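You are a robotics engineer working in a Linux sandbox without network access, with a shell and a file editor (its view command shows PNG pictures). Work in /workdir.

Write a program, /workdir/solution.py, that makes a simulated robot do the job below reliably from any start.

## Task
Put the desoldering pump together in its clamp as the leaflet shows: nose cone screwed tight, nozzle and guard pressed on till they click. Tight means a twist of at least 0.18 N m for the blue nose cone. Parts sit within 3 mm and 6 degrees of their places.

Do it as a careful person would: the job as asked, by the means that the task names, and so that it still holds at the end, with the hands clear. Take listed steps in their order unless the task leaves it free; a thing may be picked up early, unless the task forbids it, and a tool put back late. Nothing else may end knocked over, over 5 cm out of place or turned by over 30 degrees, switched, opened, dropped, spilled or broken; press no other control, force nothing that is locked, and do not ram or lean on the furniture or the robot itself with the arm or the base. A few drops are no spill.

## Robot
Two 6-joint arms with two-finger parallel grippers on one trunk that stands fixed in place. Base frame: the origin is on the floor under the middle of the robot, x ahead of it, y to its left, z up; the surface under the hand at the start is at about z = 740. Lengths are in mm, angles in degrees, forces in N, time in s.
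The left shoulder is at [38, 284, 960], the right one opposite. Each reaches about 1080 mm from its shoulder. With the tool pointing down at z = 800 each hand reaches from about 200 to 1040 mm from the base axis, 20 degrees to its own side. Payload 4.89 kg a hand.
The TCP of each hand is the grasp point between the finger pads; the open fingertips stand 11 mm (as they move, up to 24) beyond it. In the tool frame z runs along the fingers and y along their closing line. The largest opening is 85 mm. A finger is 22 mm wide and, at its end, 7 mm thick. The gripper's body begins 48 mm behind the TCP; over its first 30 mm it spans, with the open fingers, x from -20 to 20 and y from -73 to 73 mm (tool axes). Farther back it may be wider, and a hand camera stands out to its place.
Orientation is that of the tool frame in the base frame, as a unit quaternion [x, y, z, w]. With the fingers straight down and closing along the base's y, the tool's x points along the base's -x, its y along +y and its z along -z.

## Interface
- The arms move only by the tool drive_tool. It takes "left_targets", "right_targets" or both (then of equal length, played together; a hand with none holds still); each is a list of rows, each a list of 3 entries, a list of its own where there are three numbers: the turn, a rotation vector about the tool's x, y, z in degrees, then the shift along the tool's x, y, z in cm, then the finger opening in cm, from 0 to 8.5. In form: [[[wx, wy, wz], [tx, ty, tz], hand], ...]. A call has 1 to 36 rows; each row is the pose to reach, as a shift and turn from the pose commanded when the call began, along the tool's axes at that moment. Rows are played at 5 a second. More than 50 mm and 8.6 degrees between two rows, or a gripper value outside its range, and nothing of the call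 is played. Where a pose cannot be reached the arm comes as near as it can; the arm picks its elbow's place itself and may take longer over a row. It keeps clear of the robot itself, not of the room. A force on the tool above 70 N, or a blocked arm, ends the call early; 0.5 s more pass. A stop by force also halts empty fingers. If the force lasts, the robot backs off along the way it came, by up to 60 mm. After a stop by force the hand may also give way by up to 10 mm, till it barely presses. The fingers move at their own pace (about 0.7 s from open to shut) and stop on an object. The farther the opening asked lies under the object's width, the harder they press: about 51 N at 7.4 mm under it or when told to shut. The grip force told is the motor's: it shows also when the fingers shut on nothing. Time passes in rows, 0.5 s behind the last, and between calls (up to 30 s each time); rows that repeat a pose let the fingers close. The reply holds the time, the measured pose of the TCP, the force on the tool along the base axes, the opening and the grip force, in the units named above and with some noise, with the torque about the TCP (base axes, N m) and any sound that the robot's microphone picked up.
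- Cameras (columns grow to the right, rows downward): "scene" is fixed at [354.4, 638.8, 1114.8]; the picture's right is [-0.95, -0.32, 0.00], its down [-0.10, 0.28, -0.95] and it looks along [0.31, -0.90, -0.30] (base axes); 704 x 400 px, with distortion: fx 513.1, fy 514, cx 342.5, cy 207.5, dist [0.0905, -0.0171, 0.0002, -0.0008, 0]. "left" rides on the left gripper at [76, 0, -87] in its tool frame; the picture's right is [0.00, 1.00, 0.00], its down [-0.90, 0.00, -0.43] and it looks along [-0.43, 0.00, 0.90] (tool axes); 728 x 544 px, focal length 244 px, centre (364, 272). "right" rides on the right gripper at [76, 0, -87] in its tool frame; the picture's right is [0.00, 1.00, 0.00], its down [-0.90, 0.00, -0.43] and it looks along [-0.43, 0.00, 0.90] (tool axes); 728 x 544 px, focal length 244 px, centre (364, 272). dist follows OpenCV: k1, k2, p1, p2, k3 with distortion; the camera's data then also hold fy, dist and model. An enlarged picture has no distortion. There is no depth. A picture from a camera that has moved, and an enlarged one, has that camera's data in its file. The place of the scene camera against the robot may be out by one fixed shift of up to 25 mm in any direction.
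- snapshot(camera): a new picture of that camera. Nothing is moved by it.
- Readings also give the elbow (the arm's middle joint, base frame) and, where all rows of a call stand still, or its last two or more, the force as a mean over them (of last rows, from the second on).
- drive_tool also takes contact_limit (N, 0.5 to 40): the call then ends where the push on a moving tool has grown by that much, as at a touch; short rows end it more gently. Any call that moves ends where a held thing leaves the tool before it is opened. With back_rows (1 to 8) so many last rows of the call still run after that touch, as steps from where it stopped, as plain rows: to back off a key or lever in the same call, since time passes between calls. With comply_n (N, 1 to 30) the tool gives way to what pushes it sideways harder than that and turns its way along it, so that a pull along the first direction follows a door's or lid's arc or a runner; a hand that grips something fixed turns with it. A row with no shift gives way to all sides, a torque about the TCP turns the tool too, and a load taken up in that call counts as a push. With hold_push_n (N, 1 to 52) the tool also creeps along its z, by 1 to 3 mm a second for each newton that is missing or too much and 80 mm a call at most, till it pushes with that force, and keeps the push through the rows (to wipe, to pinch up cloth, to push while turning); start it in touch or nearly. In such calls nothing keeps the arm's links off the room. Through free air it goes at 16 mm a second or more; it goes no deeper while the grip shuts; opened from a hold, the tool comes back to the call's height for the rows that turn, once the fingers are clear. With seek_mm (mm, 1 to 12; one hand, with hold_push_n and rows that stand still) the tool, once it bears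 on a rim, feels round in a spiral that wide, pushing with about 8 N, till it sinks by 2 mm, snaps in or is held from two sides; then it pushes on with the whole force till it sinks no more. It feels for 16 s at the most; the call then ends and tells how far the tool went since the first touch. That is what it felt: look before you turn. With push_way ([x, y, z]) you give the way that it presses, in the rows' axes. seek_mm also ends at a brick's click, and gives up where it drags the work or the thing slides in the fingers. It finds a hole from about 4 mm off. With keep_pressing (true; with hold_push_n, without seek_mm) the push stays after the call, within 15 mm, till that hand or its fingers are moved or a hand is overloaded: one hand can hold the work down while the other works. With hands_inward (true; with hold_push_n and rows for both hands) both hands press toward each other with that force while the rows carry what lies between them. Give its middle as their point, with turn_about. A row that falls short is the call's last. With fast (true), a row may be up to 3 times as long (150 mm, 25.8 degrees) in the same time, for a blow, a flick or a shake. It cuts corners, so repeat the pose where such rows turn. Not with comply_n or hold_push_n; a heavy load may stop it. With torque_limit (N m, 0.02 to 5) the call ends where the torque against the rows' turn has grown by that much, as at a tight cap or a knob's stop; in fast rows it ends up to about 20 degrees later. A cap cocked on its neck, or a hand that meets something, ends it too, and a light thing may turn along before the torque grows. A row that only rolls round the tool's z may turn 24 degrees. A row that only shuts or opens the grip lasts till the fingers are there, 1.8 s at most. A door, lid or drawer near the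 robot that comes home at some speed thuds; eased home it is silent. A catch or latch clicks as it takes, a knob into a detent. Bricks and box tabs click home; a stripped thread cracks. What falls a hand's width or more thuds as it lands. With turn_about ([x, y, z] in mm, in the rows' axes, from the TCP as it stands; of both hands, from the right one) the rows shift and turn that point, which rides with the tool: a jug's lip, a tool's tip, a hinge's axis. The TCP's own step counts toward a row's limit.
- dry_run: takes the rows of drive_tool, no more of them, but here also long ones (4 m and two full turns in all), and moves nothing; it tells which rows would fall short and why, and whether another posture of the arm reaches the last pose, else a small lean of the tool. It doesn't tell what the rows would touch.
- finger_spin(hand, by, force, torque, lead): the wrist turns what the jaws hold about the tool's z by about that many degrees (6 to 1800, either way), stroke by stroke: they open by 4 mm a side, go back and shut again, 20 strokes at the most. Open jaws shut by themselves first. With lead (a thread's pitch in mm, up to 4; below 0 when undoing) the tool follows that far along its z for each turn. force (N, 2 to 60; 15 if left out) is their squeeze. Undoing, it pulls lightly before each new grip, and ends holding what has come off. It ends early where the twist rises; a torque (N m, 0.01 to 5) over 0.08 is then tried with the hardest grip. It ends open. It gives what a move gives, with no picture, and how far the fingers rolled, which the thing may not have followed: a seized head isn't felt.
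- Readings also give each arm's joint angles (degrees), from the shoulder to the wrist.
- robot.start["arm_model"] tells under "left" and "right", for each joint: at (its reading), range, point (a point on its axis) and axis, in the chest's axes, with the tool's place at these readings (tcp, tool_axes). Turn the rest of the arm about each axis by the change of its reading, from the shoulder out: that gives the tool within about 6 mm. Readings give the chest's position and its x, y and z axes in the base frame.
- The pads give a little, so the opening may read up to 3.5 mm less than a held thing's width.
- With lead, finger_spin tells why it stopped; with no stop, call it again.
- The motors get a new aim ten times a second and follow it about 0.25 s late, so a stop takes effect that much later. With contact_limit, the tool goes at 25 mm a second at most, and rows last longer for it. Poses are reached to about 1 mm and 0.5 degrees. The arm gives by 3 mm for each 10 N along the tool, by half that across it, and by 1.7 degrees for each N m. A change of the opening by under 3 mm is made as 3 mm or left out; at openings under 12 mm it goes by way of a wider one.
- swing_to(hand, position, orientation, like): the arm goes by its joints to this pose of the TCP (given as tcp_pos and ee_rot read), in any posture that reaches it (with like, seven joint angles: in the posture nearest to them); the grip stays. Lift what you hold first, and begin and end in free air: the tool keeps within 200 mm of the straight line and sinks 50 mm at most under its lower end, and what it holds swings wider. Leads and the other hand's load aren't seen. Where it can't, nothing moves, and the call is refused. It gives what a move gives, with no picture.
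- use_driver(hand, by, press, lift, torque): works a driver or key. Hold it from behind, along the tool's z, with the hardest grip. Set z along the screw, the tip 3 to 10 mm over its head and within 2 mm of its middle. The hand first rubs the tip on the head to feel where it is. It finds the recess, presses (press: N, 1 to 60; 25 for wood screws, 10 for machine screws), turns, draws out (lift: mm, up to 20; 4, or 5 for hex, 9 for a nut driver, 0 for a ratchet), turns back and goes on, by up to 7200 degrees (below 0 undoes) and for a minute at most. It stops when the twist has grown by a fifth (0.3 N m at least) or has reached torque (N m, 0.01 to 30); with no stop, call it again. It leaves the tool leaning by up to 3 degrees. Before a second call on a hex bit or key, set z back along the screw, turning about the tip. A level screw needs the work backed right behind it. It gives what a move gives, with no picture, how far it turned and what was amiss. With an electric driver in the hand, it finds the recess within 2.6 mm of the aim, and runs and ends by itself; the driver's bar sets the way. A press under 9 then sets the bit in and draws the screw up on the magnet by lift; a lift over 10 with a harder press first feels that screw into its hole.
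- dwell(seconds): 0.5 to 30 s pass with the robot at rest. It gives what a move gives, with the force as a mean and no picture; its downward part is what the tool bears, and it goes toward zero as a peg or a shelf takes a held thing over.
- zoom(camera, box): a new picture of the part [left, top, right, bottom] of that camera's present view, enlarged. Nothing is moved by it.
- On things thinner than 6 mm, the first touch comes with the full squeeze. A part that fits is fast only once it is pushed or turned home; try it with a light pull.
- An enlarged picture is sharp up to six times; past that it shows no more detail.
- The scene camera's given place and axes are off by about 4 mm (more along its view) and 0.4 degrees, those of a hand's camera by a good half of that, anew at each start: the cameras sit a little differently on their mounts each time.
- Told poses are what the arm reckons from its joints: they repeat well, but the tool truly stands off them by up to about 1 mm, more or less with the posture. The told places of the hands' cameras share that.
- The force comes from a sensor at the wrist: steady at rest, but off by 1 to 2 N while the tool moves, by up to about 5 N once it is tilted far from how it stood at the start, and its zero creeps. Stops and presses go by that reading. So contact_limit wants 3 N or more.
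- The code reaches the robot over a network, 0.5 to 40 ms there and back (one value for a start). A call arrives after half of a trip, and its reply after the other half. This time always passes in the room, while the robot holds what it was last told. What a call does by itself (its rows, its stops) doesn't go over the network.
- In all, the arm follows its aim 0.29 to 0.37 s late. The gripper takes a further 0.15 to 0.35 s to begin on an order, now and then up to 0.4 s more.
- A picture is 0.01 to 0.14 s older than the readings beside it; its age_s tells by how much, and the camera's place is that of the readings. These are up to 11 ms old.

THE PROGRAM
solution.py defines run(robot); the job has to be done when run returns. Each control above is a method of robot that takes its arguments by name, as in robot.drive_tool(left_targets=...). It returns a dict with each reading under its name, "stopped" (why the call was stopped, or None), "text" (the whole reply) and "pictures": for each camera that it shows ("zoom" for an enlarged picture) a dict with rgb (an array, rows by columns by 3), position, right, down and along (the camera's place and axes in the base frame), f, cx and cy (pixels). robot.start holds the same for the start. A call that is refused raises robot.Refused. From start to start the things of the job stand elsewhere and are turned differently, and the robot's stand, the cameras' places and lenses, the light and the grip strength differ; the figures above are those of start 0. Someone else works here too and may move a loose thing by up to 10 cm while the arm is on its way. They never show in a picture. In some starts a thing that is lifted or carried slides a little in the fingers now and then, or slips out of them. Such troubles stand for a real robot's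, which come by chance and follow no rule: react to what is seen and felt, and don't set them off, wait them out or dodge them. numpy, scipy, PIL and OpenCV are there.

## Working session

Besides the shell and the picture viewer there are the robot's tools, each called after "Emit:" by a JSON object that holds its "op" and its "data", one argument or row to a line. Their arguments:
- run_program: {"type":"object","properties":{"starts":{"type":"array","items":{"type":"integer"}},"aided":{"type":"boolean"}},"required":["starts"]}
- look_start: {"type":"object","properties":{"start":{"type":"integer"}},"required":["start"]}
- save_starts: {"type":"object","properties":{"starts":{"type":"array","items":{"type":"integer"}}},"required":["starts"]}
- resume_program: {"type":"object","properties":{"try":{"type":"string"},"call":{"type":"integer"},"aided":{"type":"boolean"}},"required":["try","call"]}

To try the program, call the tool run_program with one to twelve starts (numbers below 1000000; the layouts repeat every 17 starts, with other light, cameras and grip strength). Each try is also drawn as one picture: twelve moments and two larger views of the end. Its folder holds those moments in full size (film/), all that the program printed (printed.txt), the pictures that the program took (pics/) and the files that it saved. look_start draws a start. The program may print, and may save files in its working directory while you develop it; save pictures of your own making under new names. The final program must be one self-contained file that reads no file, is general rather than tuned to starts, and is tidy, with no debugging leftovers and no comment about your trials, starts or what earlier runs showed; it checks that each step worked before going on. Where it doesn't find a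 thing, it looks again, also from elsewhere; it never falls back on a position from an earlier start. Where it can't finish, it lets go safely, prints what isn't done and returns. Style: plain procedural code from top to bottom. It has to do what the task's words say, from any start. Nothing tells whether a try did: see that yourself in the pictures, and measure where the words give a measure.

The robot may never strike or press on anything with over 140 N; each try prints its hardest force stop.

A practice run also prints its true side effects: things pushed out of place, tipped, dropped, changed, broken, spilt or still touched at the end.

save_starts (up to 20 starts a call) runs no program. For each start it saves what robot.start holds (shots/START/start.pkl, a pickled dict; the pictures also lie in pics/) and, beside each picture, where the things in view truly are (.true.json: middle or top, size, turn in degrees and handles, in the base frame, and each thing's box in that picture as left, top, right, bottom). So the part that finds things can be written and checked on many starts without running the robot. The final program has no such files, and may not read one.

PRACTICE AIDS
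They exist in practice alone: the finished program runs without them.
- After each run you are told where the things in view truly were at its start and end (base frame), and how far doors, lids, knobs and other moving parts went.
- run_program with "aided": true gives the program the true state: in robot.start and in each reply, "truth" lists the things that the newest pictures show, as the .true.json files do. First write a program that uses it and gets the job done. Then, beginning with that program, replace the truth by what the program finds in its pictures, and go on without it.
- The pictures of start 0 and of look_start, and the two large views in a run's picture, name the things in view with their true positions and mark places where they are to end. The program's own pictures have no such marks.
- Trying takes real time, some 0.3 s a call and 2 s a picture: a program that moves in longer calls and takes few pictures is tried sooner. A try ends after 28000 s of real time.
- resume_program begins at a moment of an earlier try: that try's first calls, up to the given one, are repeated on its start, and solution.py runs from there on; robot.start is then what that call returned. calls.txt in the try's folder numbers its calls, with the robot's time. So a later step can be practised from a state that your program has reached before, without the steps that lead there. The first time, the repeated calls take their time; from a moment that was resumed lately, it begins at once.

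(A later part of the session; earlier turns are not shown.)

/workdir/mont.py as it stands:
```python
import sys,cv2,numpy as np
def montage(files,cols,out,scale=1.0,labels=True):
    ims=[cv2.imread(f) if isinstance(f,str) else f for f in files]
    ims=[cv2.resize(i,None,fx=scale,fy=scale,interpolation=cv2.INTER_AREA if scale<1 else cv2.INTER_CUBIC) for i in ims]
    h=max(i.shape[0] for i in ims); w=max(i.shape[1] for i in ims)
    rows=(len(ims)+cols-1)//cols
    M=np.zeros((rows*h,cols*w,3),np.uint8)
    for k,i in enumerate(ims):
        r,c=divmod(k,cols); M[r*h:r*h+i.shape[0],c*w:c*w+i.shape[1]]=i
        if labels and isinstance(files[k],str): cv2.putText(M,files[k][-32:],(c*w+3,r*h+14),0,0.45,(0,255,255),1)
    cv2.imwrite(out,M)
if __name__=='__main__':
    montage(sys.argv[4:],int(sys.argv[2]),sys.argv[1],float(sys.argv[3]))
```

View /workdir/v/a.png

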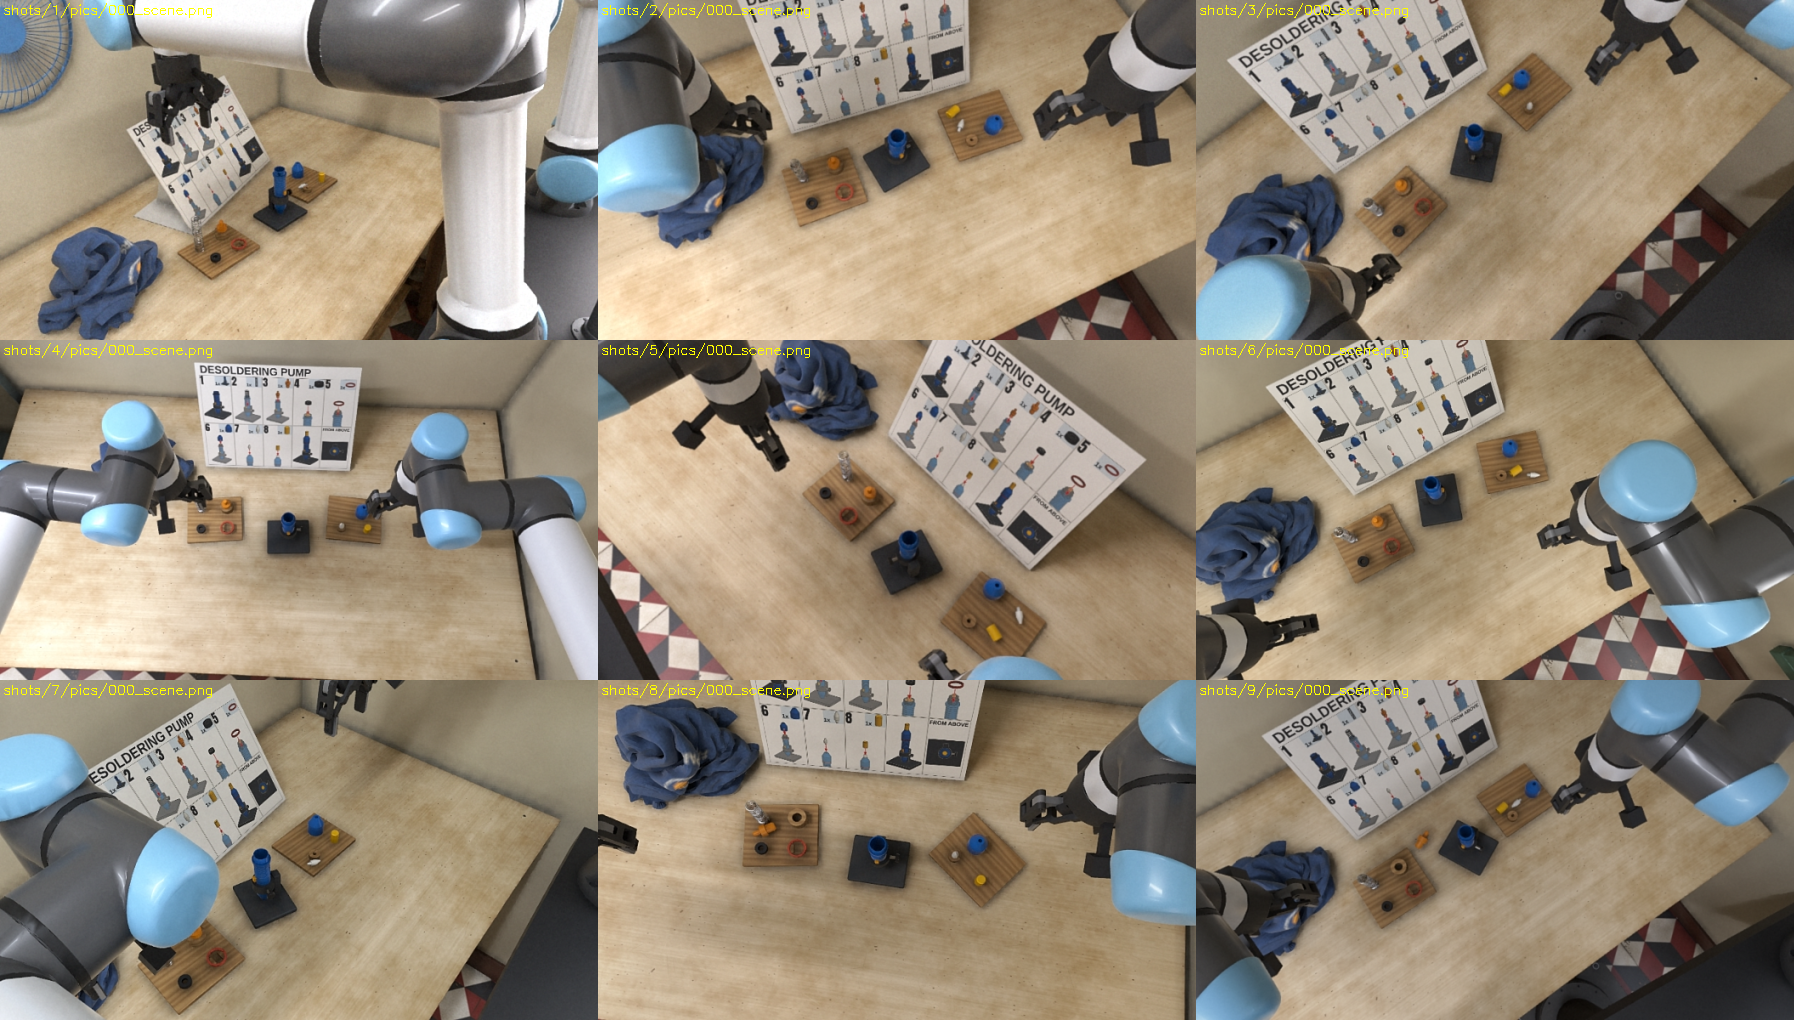

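View /workdir/v/b.png

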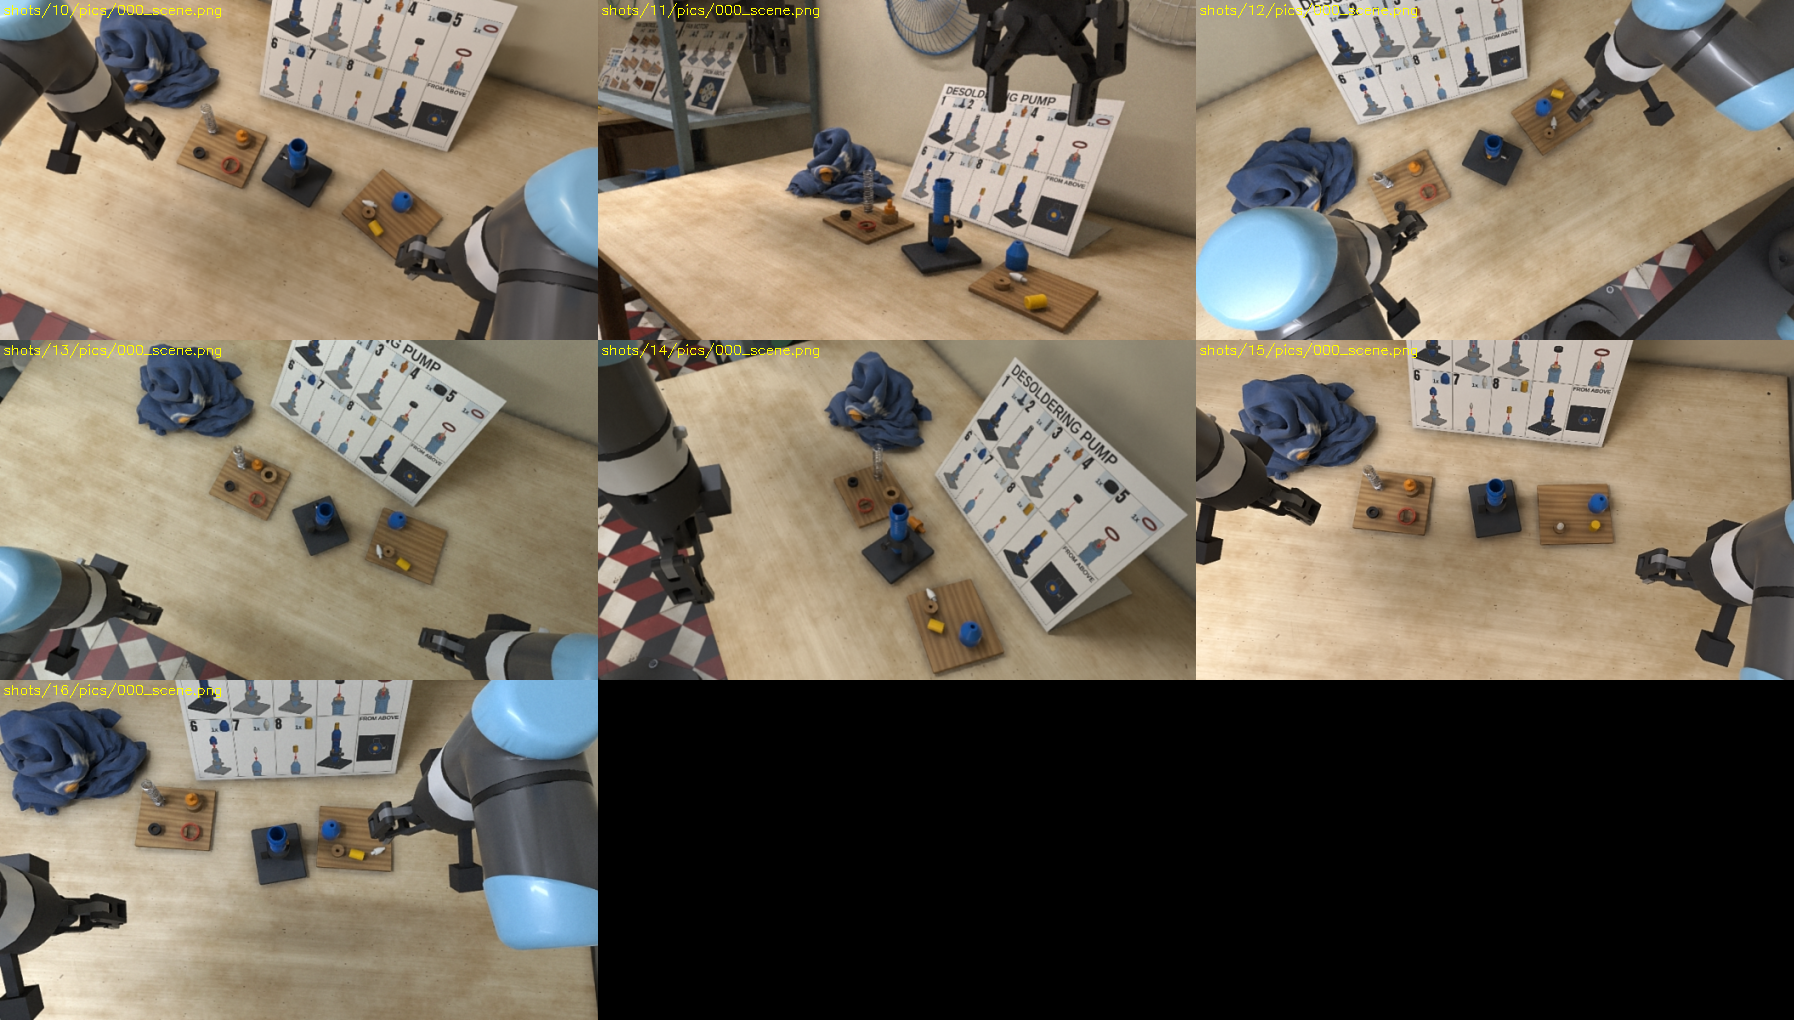

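```bash
cd /workdir; cat > lib0.py <<'E'
import numpy as np, cv2
from scipy.spatial.transform import Rotation as Rot
np.set_printoptions(precision=2,suppress=True)
S={}
def note(r):
    S['r']=r
    return r
def pose(h):
    r=S['r']; return np.array(r[h+'_tcp_pos'],float), Rot.from_quat(r[h+'_ee_rot']).as_matrix()
def down(yaw=0,pitch=0):
    return Rot.from_euler('z',yaw,degrees=True).as_matrix()@Rot.from_euler('y',-pitch,degrees=True).as_matrix()@np.diag([-1.,1,-1])
def move(robot,h,p,R=None,op=None,step=40,rstep=8,hold=0,**kw):
    p0,R0=pose(h)
    if R is None: R=R0
    if op is None: op=S.get(h+'op',85)
    S[h+'op']=op
    d=R0.T@(np.array(p,float)-p0); w=Rot.from_matrix(R0.T@R).as_rotvec(degrees=True)
    n=int(max(1,np.ceil(np.linalg.norm(d)/step),np.ceil(np.linalg.norm(w)/rstep)))
    rows=[[list(w*k/n),list(d*k/n/10),op/10] for k in list(range(1,n+1))+[n]*hold]
    r=note(robot.drive_tool(**{h+'_targets':rows},**kw))
    print('move',h,np.array(p),'->',r[h+'_tcp_pos'],'F',r[h+'_ft_force'],'op',r[h+'_opening'],'t',r['t'],r['stopped'])
    return r
def proj(c,P):
    d=np.array(P,float)-c['position']
    z=d@c['along']
    return np.array([c['cx']+c['f']*(d@c['right'])/z,c['cy']+c['f']*(d@c['down'])/z])
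def zoomat(robot,h,P,half):
    c=robot.snapshot(camera=h)['pictures'][h]
    u,v=proj(c,P)
    return robot.zoom(camera=h,box=[int(u-half*4/3),int(v-half),int(u+half*4/3),int(v+half)])
E
cat lib0.py > solution.py; cat >> solution.py <<'E'
def run(robot):
    note(robot.start)
    for box in ([225,20,435,160],):
        r=robot.zoom(camera='scene',box=box); print(r['text']); print({k:(v if k!='rgb' else v.shape) for k,v in r['pictures']['zoom'].items()})
    r=move(robot,'left',[600,-20,1000],down(0,45),hold=1); print(r['text'], r['pictures'].keys())
    r=robot.snapshot(camera='left'); print(r['text'])
    for y in (110,20,-70,-160,-240):
      for x,z in ((830,820),(880,920)):
        r=zoomat(robot,'left',[x+20,y-30,z],45)
    print({k:(v if k!='rgb' else v.shape) for k,v in r['pictures']['zoom'].items()})
E
```

```text
(no output)
```

Emit:
{"op": "run_program", "data": {
  "starts": [4],
  "aided": true
}}

```text
start 4: the program ran to its end; ended at 3 s after 23 calls; force stops 0; side effects: none; picture: runs/002_start4/film.png
truly, at the start (base frame, mm): clamped pump barrel middle [633.0, -99.0, 813.0], turned -97.0 degrees; long steel spring middle [745.0, 129.0, 796.0], turned -94.0 degrees; orange piston middle [740.0, 59.0, 775.0], turned -94.0 degrees; black piston seal middle [683.0, 133.0, 762.0], turned -94.0 degrees; red fibre gasket middle [678.0, 64.0, 760.0], turned -94.0 degrees; blue nose cone middle [672.0, -312.0, 772.0], turned 81.0 degrees; white nozzle middle [638.0, -247.0, 769.0], turned -104.0 degrees; yellow nozzle guard middle [621.0, -315.0, 763.0], turned -104.0 degrees; nozzle rest middle [660.0, -288.0, 751.0], turned -104.0 degrees; piston rest middle [713.0, 96.0, 755.0], turned -94.0 degrees
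truly, at the end (base frame, mm): clamped pump barrel middle [633.0, -99.0, 813.0], turned -97.0 degrees; long steel spring middle [745.0, 129.0, 796.0], turned -94.0 degrees; orange piston middle [740.0, 59.0, 775.0], turned -94.0 degrees; black piston seal middle [683.0, 133.0, 762.0], turned -94.0 degrees; red fibre gasket middle [678.0, 64.0, 760.0], turned -94.0 degrees; blue nose cone middle [672.0, -312.0, 772.0], turned 81.0 degrees; white nozzle middle [638.0, -247.0, 769.0], turned -104.0 degrees; yellow nozzle guard middle [621.0, -315.0, 763.0], turned -104.0 degrees; piston rest middle [713.0, 96.0, 755.0], turned -94.0 degrees; nozzle rest middle [660.0, -288.0, 751.0], turned -104.0 degrees; desoldering pump leaflet middle [942.0, -114.0, 873.0], turned -100.0 degrees
2.87 times; it has an f, cx and cy of its own
{'position': array([ 192.5,  -38.9, 1951.5]), 'right': array([-0.14, -0.99,  0.  ]), 'down': array([-0.91,  0.13, -0.39]), 'along': array([ 0.38, -0.05, -0.92]), 'f': 1553.9, 'cx': 387.3, 'cy': 532.1, 'age_s': 0.062, 'rgb': (397, 704, 3)}
move left [ 600  -20 1000] -> [599.5, -20.2, 1000.2] F [0.8, 0.9, 0.4] op 85.1 t 2.1 None
t: 2.1
left_tcp_pos: [599.5, -20.2, 1000.2]
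left_ee_rot: [0.0, 0.924, 0.001, 0.383]
left_ft_force: [0.8, 0.9, 0.4]
left_torque: [-0.13, 0.08, -0.11]
left_opening: 85.1
left_gripper_force: 0.0
left_joint angles: [36.6, 23.7, 0.0, 104.1, 166.5, 114.9, 27.6]
left_elbow: [192.9, 313.0, 1349.1]
right_tcp_pos: [546.4, -317.6, 1062.6]
right_ee_rot: [-0.001, 1.0, 0.0, 0.0]
right_ft_force: [-0.2, 0.6, -0.1]
right_torque: [-0.09, -0.04, -0.01]
right_opening: 85.1
right_gripper_force: 0.1
right_joint angles: [-3.8, -0.7, 0.0, 102.5, 101.8, 90.0, -3.8]
right_elbow: [55.1, -413.0, 1384.8]
left joints allow a turn about the tool's z of: [200.0, -140.0]
chest position: [0.1, 0.3, 959.9]
chest axes: [[1.0, 0.0, 0.0], [0.0, 1.0, -0.0001], [0.0, 0.0001, 1.0]] dict_keys([])
taken
{'position': array([ 485.2,  -19.4, 1008.4]), 'right': array([0., 1., 0.]), 'down': array([ 0.33, -0.  ,  0.94]), 'along': array([ 0.94, -0.  , -0.33]), 'f': 1475.5, 'cx': 1240.4, 'cy': 78.6, 'age_s': 0.044, 'rgb': (544, 728, 3)}
```

```bash
cd /workdir; ls runs/002_start4 runs/002_start4/pics; cat runs/002_start4/calls.txt | head -30; cd runs/002_start4/pics; python3 ../../../mont.py ../../../v/a.png 3 0.9 $(ls *zoom*.png | tail -n +2 | head -9)
```

```text
runs/002_start4:
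calls.txt
film
film.png
pics
printed.txt
solution.py

runs/002_start4/pics:
000_left.json
000_left.png
000_right.json
000_right.png
000_scene.json
000_scene.png
001_zoom.json
001_zoom.png
003_left.json
003_left.png
004_left.json
004_left.png
005_zoom.json
005_zoom.png
006_left.json
006_left.png
007_zoom.json
007_zoom.png
008_left.json
008_left.png
009_zoom.json
009_zoom.png
010_left.json
010_left.png
011_zoom.json
011_zoom.png
012_left.json
012_left.png
013_zoom.json
013_zoom.png
014_left.json
014_left.png
015_zoom.json
015_zoom.png
016_left.json
016_left.png
017_zoom.json
017_zoom.png
018_left.json
018_left.png
019_zoom.json
019_zoom.png
020_left.json
020_left.png
021_zoom.json
021_zoom.png
022_left.json
022_left.png
023_zoom.json
023_zoom.png
1 0.1 s zoom
2 2.1 s drive_tool
3 2.1 s snapshot
4 2.1 s snapshot
5 2.2 s zoom
6 2.2 s snapshot
7 2.2 s zoom
8 2.3 s snapshot
9 2.3 s zoom
10 2.3 s snapshot
11 2.3 s zoom
12 2.4 s snapshot
13 2.4 s zoom
14 2.4 s snapshot
15 2.5 s zoom
16 2.5 s snapshot
17 2.5 s zoom
18 2.5 s snapshot
19 2.6 s zoom
20 2.6 s snapshot
21 2.6 s zoom
22 2.7 s snapshot
23 2.7 s zoom
```

View /workdir/v/a.png

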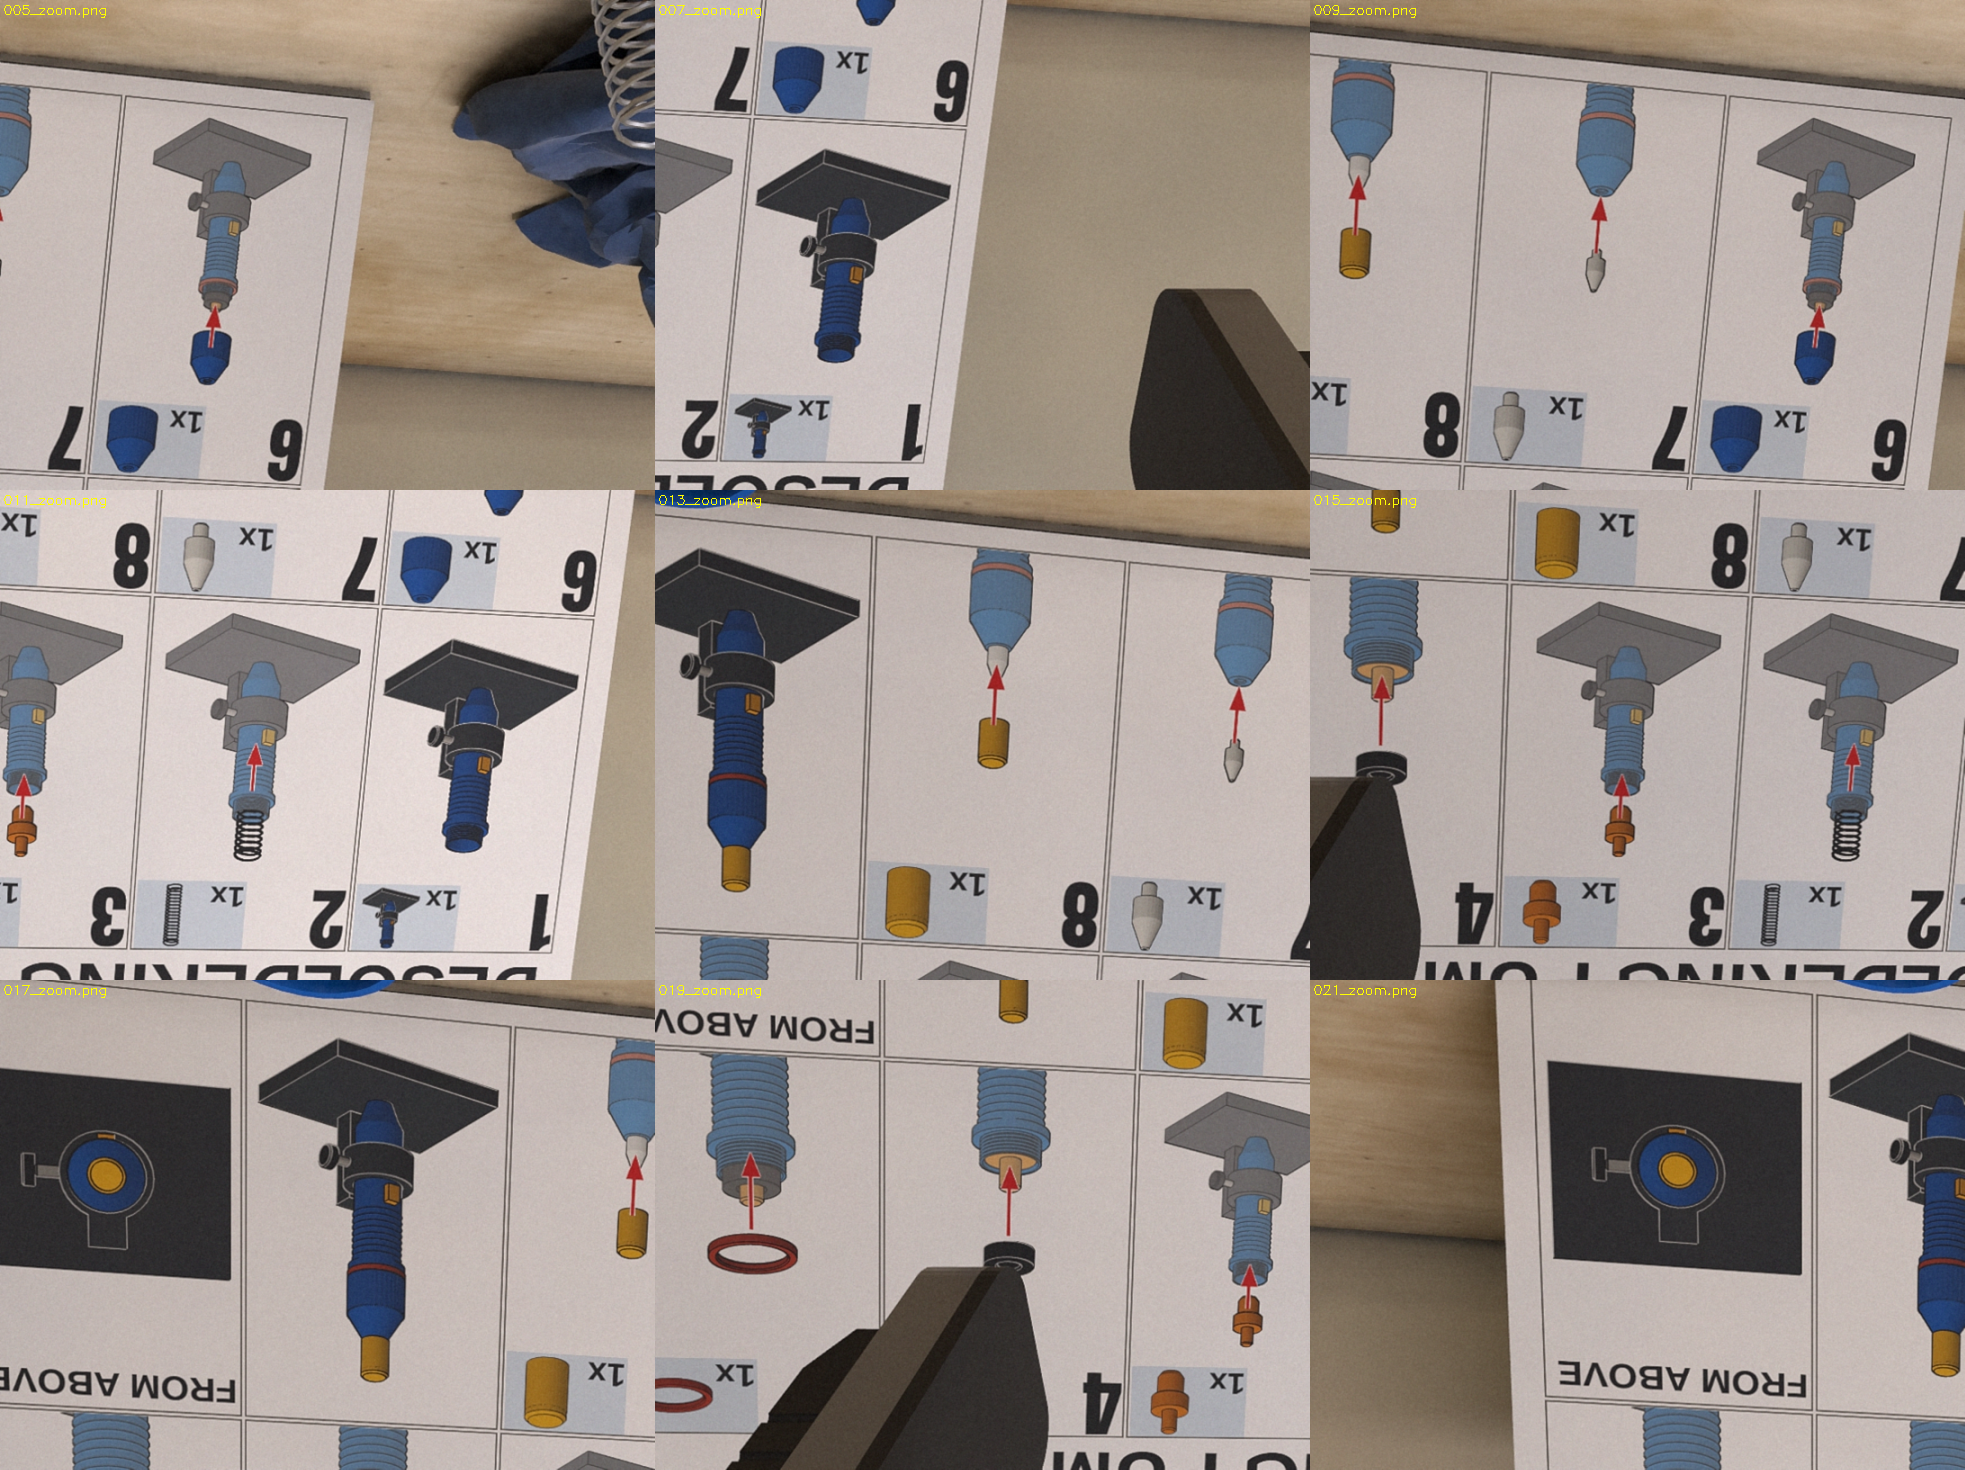

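```bash
cd /workdir; cat lib0.py > solution.py; cat >> solution.py <<'E'
def run(robot):
    note(robot.start)
    print(robot.start['truth'])
    move(robot,'left',[560,100,950],down(0,50),hold=1)
    move(robot,'left',[600,100,835],down(0,50),hold=1)
    for P in ([745,129,770],[745,129,825],[740,59,775],[683,133,762],[678,64,760]):
        zoomat(robot,'left',P,45)
    move(robot,'left',[520,100,900],down(0,50),hold=1)
    move(robot,'left',[530,-99,900],down(0,58),hold=1)
    for P in ([633,-99,875],[633,-99,820],[633,-99,770]):
        zoomat(robot,'left',P,45)
    move(robot,'left',[530,-99,1020],down(0,0),hold=1)
    move(robot,'left',[660,-99,950],down(0,0),hold=1)
    zoomat(robot,'left',[633,-99,880],45)
    move(robot,'left',[720,96,950],down(0,0),hold=1)
    move(robot,'left',[740,96,880],down(0,0),hold=1)
    for P in ([740,59,775],[683,133,762],[678,64,760],[745,129,800]):
        zoomat(robot,'left',P,45)
    move(robot,'left',[600,200,1000],down(0,0),hold=1)
    move(robot,'right',[520,-288,950],down(0,50),hold=1)
    move(robot,'right',[550,-288,835],down(0,50),hold=1)
    for P in ([672,-312,772],[638,-247,769],[621,-315,763]):
        zoomat(robot,'right',P,45)
    move(robot,'right',[560,-288,900],down(0,0),hold=1)
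    move(robot,'right',[690,-288,850],down(0,0),hold=1)
    for P in ([672,-312,772],[638,-247,769],[621,-315,763]):
        zoomat(robot,'right',P,45)
E
```

```text
(no output)
```

Emit:
{"op": "run_program", "data": {
  "starts": [4],
  "aided": true
}}

```text
start 4: the program ran to its end; ended at 25 s after 51 calls; force stops 0; side effects: none; picture: runs/003_start4/film.png
truly, at the start (base frame, mm): clamped pump barrel middle [633.0, -99.0, 813.0], turned -97.0 degrees; long steel spring middle [745.0, 129.0, 796.0], turned -94.0 degrees; orange piston middle [740.0, 59.0, 775.0], turned -94.0 degrees; black piston seal middle [683.0, 133.0, 762.0], turned -94.0 degrees; red fibre gasket middle [678.0, 64.0, 760.0], turned -94.0 degrees; blue nose cone middle [672.0, -312.0, 772.0], turned 81.0 degrees; white nozzle middle [638.0, -247.0, 769.0], turned -104.0 degrees; yellow nozzle guard middle [621.0, -315.0, 763.0], turned -104.0 degrees; nozzle rest middle [660.0, -288.0, 751.0], turned -104.0 degrees; piston rest middle [713.0, 96.0, 755.0], turned -94.0 degrees
truly, at the end (base frame, mm): clamped pump barrel middle [633.0, -99.0, 813.0], turned -97.0 degrees; long steel spring middle [745.0, 129.0, 796.0], turned -94.0 degrees; orange piston middle [740.0, 59.0, 775.0], turned -94.0 degrees; black piston seal middle [683.0, 133.0, 762.0], turned -94.0 degrees; red fibre gasket middle [678.0, 64.0, 760.0], turned -94.0 degrees; blue nose cone middle [672.0, -312.0, 772.0], turned 81.0 degrees; white nozzle middle [638.0, -247.0, 769.0], turned -104.0 degrees; yellow nozzle guard middle [621.0, -315.0, 763.0], turned -104.0 degrees; nozzle rest middle [660.0, -288.0, 751.0], turned -104.0 degrees; piston rest middle [713.0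, 96.0, 755.0], turned -94.0 degrees; desoldering pump leaflet middle [942.0, -114.0, 873.0], turned -100.0 degrees; blue work t-shirt middle [875.0, 288.0, 783.0], its own corners (two of the hem, then the upper outer ends) [[979.0, 201.0, 742.0], [882.0, 289.0, 741.0], [929.0, 412.0, 741.0], [864.0, 177.0, 741.0]], the middle of its top edge [766.0, 342.0, 743.0], 14% lying open
'foot_top_z': [740.0, 887.0]}, {'name': 'long steel spring', 'centre': [745.0, 129.0, 796.0], 'size': [22.0, 21.0, 93.0], 'yaw': -94.0, 'tilt': 0, 'foot_top_z': [750.0, 843.0]}, {'name': 'orange piston', 'centre': [740.0, 59.0, 775.0], 'size': [24.0, 24.0, 46.0], 'yaw': -94.0, 'tilt': 0, 'foot_top_z': [752.0, 798.0]}, {'name': 'black piston seal', 'centre': [683.0, 133.0, 762.0], 'size': [24.0, 24.0, 9.0], 'yaw': -94.0, 'tilt': 0, 'foot_top_z': [758.0, 767.0]}, {'name': 'red fibre gasket', 'centre': [678.0, 64.0, 760.0], 'size': [37.0, 37.0, 4.0], 'yaw': -94.0, 'tilt': 0, 'foot_top_z': [758.0, 762.0]}, {'name': 'blue nose cone', 'centre': [672.0, -312.0, 772.0], 'size': [37.0, 37.0, 44.0], 'yaw': 81.0, 'tilt': 0, 'foot_top_z': [750.0, 794.0]}, {'name': 'white nozzle', 'centre': [638.0, -247.0, 769.0], 'size': [12.0, 12.0, 30.0], 'yaw': -104.0, 'tilt': 0, 'foot_top_z': [754.0, 784.0]}, {'name': 'yellow nozzle guard', 'centre': [621.0, -315.0, 763.0], 'size': [18.0, 18.0, 27.0], 'yaw': -104.0, 'tilt': 0, 'foot_top_z': [750.0, 777.0]}, {'name': 'nozzle rest', 'centre': [660.0, -288.0, 751.0], 'size': [150.0, 130.0, 22.0], 'yaw': -104.0, 'tilt': 0, 'foot_top_z': [740.0, 762.0]}, {'name': 'piston rest', 'centre': [713.0, 96.0, 755.0], 'size': [150.0, 130.0, 30.0], 'yaw': -94.0, 'tilt': 0, 'foot_top_z': [740.0, 770.0]}]
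move left [560 100 950] -> [559.7, 99.9, 950.1] F [1.0, 0.4, 0.6] op 85.1 t 2.3 None
move left [600 100 835] -> [599.9, 100.0, 834.7] F [0.7, 0.4, 0.4] op 85.1 t 3.9 None
move left [520 100 900] -> [520.5, 99.6, 900.1] F [1.4, 0.7, -0.4] op 85.1 t 5.6 None
move left [530 -99 900] -> [529.4, -99.0, 900.1] F [0.8, 0.7, 0.4] op 85.1 t 7.5 None
move left [ 530  -99 1020] -> [529.4, -98.4, 1019.8] F [0.3, -0.3, -0.9] op 85.1 t 10.1 None
move left [660 -99 950] -> [660.8, -99.2, 950.8] F [0.0, 0.0, -0.1] op 85.1 t 11.7 None
move left [720  96 950] -> [720.9, 95.2, 950.7] F [0.2, -0.6, -0.2] op 85.1 t 13.8 None
move left [740  96 880] -> [739.8, 96.8, 879.4] F [-0.1, 0.5, -0.2] op 85.1 t 15.0 None
move left [ 600  200 1000] -> [599.9, 200.7, 1000.1] F [0.3, -0.4, -0.1] op 85.1 t 17.3 None
move right [ 520 -288  950] -> [519.6, -288.1, 950.4] F [2.9, 0.9, 0.9] op 85.1 t 19.5 None
move right [ 550 -288  835] -> [549.8, -287.5, 834.5] F [3.2, 1.4, 0.8] op 85.1 t 20.9 None
move right [ 560 -288  900] -> [560.8, -288.2, 900.5] F [0.1, 0.0, -0.1] op 85.1 t 23.3 None
move right [ 690 -288  850] -> [689.4, -288.0, 848.9] F [-0.6, -0.1, 0.4] op 85.1 t 25.0 None
```

```bash
cd /workdir/runs/003_start4/pics; python3 ../../../mont.py ../../../v/a.png 3 0.9 $(ls *zoom*.png | head -9);  python3 ../../../mont.py ../../../v/b.png 4 0.68 $(ls *zoom*.png | tail -n +10)
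```

```text
(no output)
```

View /workdir/v/a.png

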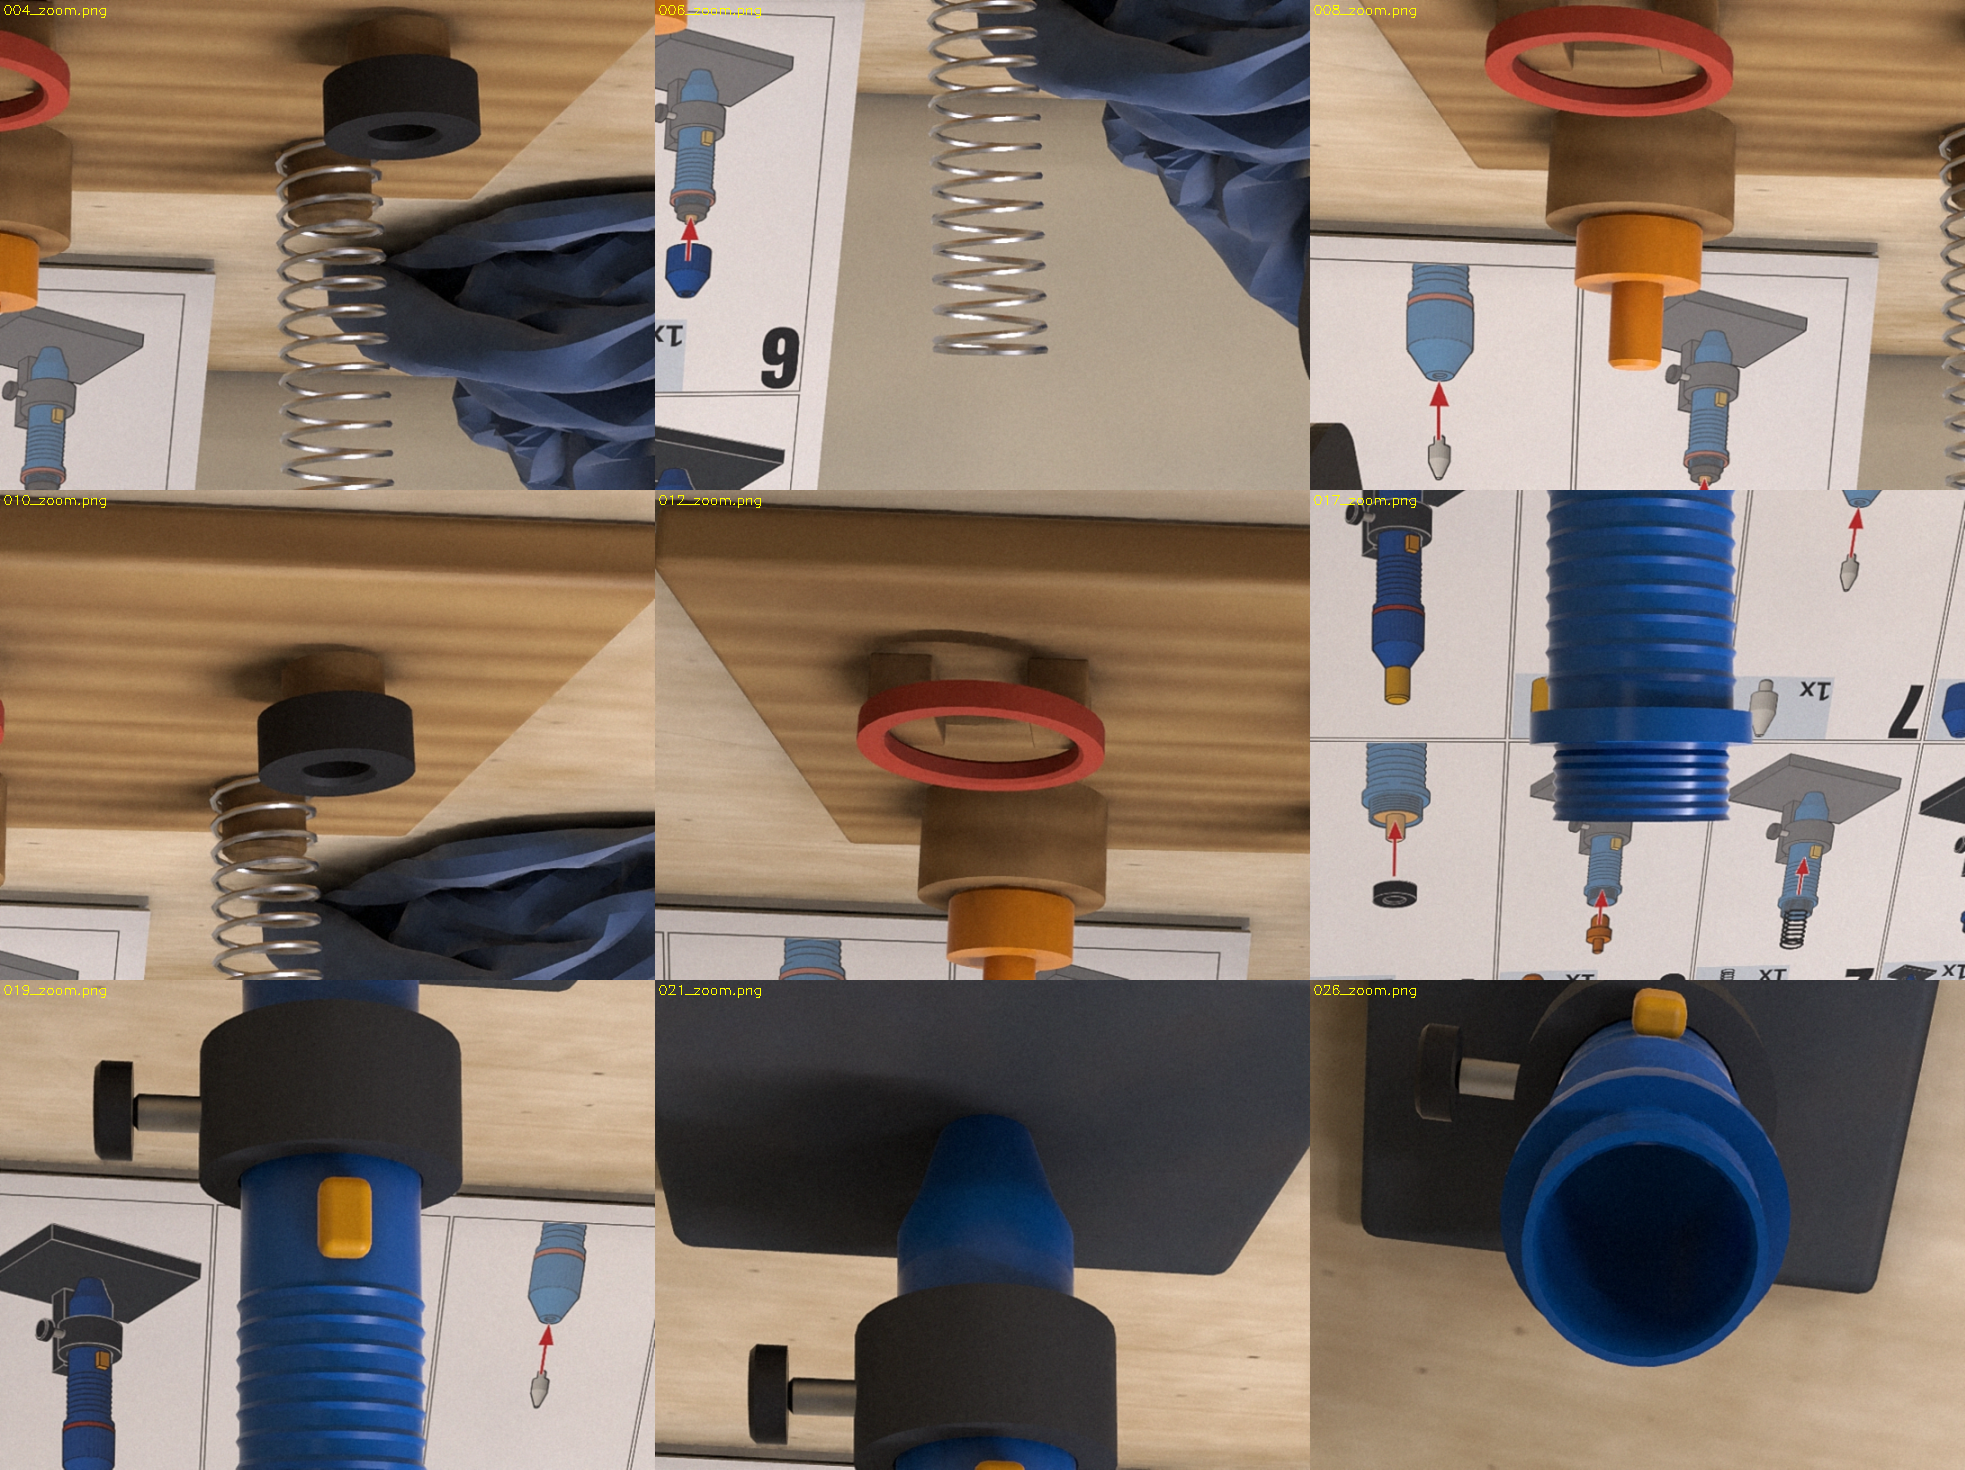

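View /workdir/v/b.png

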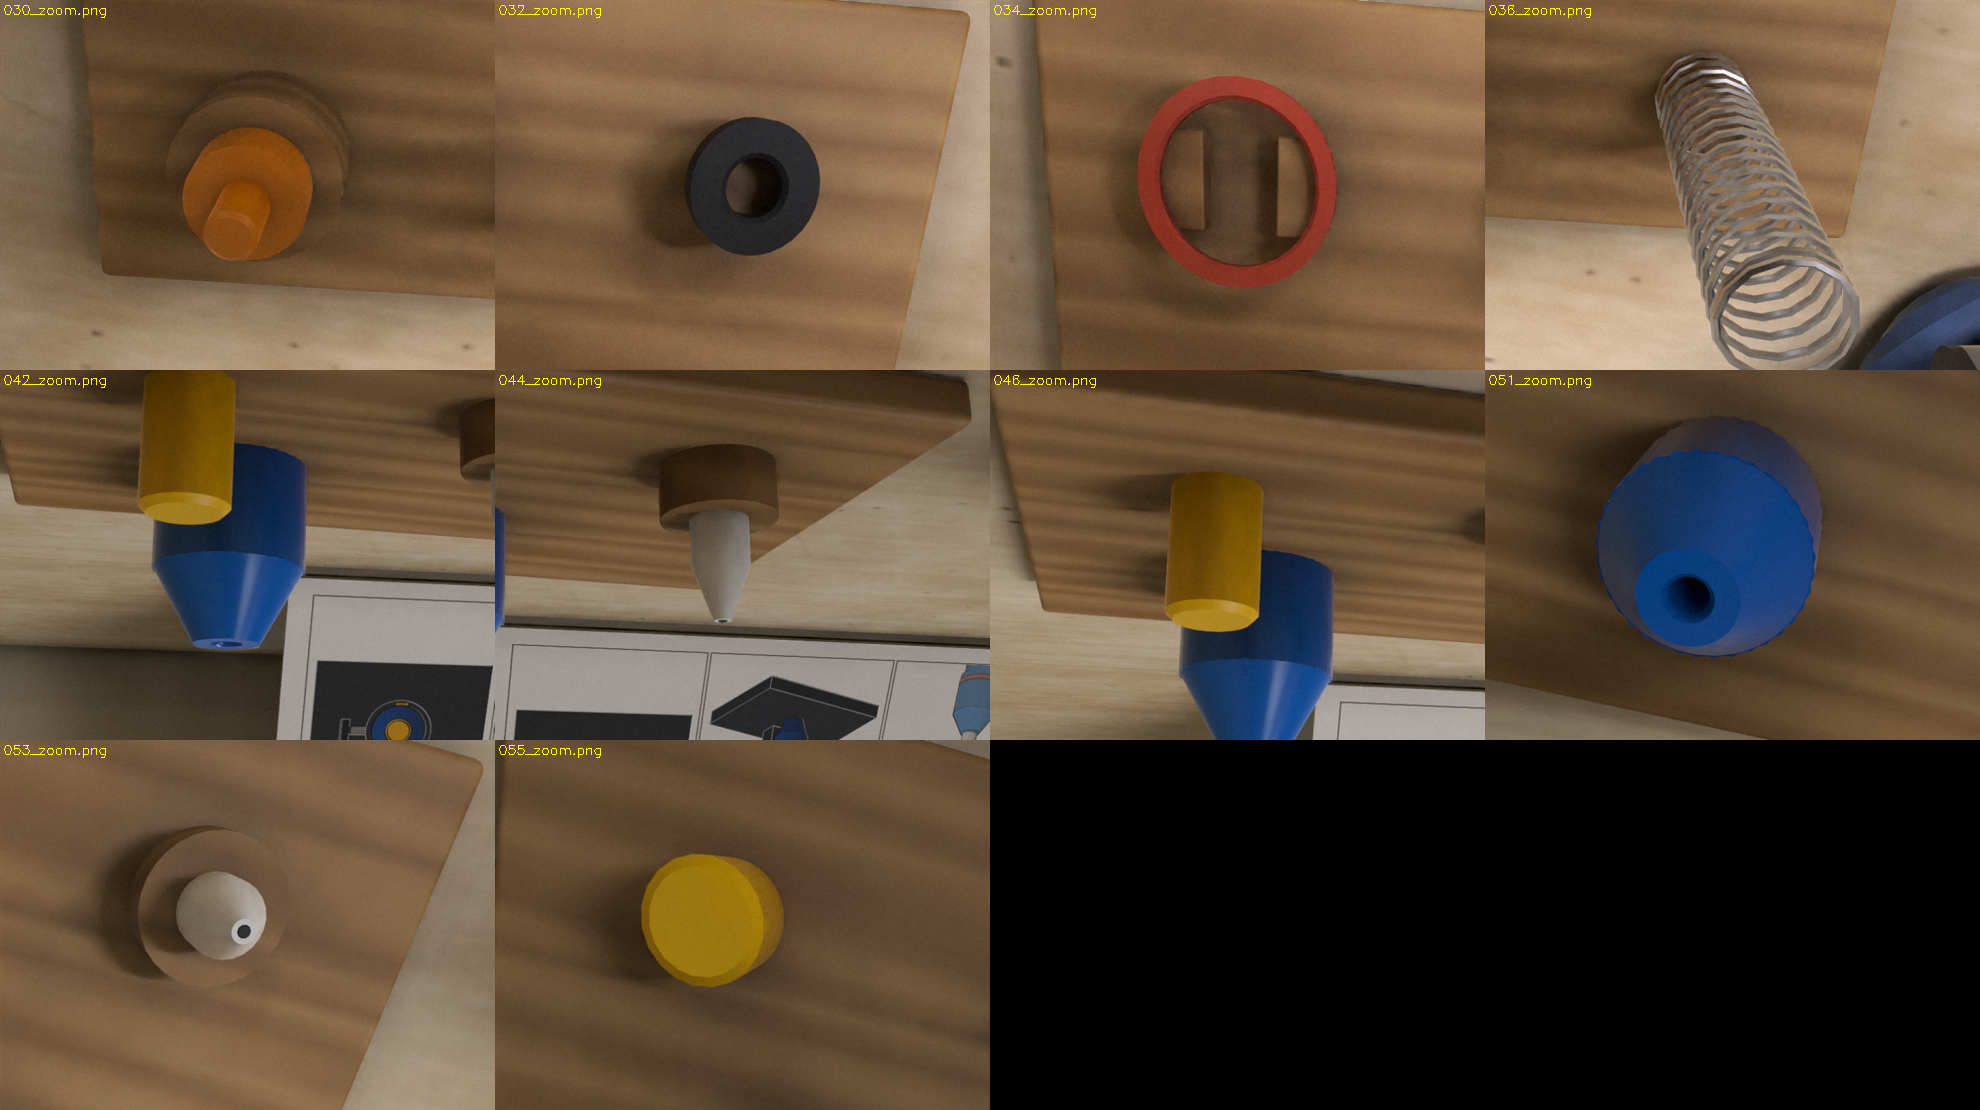

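```bash
cd /workdir; cat > rect.py <<'E'
import json,cv2,numpy as np
def load(f):
    c=json.load(open(f[:-4]+'.json'))
    for k in ('position','right','down','along'): c[k]=np.array(c[k],float)
    c['rgb']=cv2.imread(f)[:,:,::-1].copy()
    return c
def proj(c,P):
    d=np.array(P,float)-c['position']
    z=d@c['along']
    return np.stack([c['cx']+c['f']*(d@c['right'])/z,c['cy']+c['f']*(d@c['down'])/z],-1)
def side(f,xy,z0,z1,w=25,s=12):
    c=load(f) if isinstance(f,str) else f
    v=np.array([xy[0],xy[1],0])-c['position']; v[2]=0; v/=np.linalg.norm(v)
    a=np.cross(v,[0,0,1])
    U,Z=np.meshgrid(np.arange(-w,w,1/s),np.arange(z1,z0,-1/s))
    P=np.array([xy[0],xy[1],0])+U[...,None]*a+Z[...,None]*np.array([0,0,1])
    uv=proj(c,P).astype(np.float32)
    im=cv2.remap(c['rgb'][:,:,::-1].copy(),uv[...,0],uv[...,1],cv2.INTER_CUBIC)
    im=np.clip(255*(im/255.)**0.75,0,255).astype(np.uint8)
    o=im.copy()
    for u in range(-w,w+1):
        if u%5==0: cv2.line(o,(int((u+w)*s),0),(int((u+w)*s),im.shape[0]),(0,255,0),1); cv2.putText(im,str(u),(int((u+w)*s),12),0,0.4,(0,255,255)); cv2.putText(o,str(u),(int((u+w)*s),12),0,0.4,(0,255,255))
    for z in range(int(z0),int(z1)+1):
        if z%5==0:
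            cv2.line(o,(0,int((z1-z)*s)),(im.shape[1],int((z1-z)*s)),(0,255,0),1)
            for q in (o,im): cv2.putText(q,str(z),(0,int((z1-z)*s)),0,0.4,(0,255,255))
    return cv2.addWeighted(im,0.65,o,0.35,0)
E
python3 -c "
from rect import *
from mont import montage
d='runs/003_start4/pics/'
ims=[side(d+'017_zoom.png',(633,-99),845,895),side(d+'008_zoom.png',(740,59),752,802),side(d+'010_zoom.png',(683,133),735,785),side(d+'042_zoom.png',(672,-312),748,798),side(d+'044_zoom.png',(638,-247),740,790),side(d+'046_zoom.png',(621,-315),740,790)]
montage(ims,3,'v/a.png')
"
```

```text
(no output)
```

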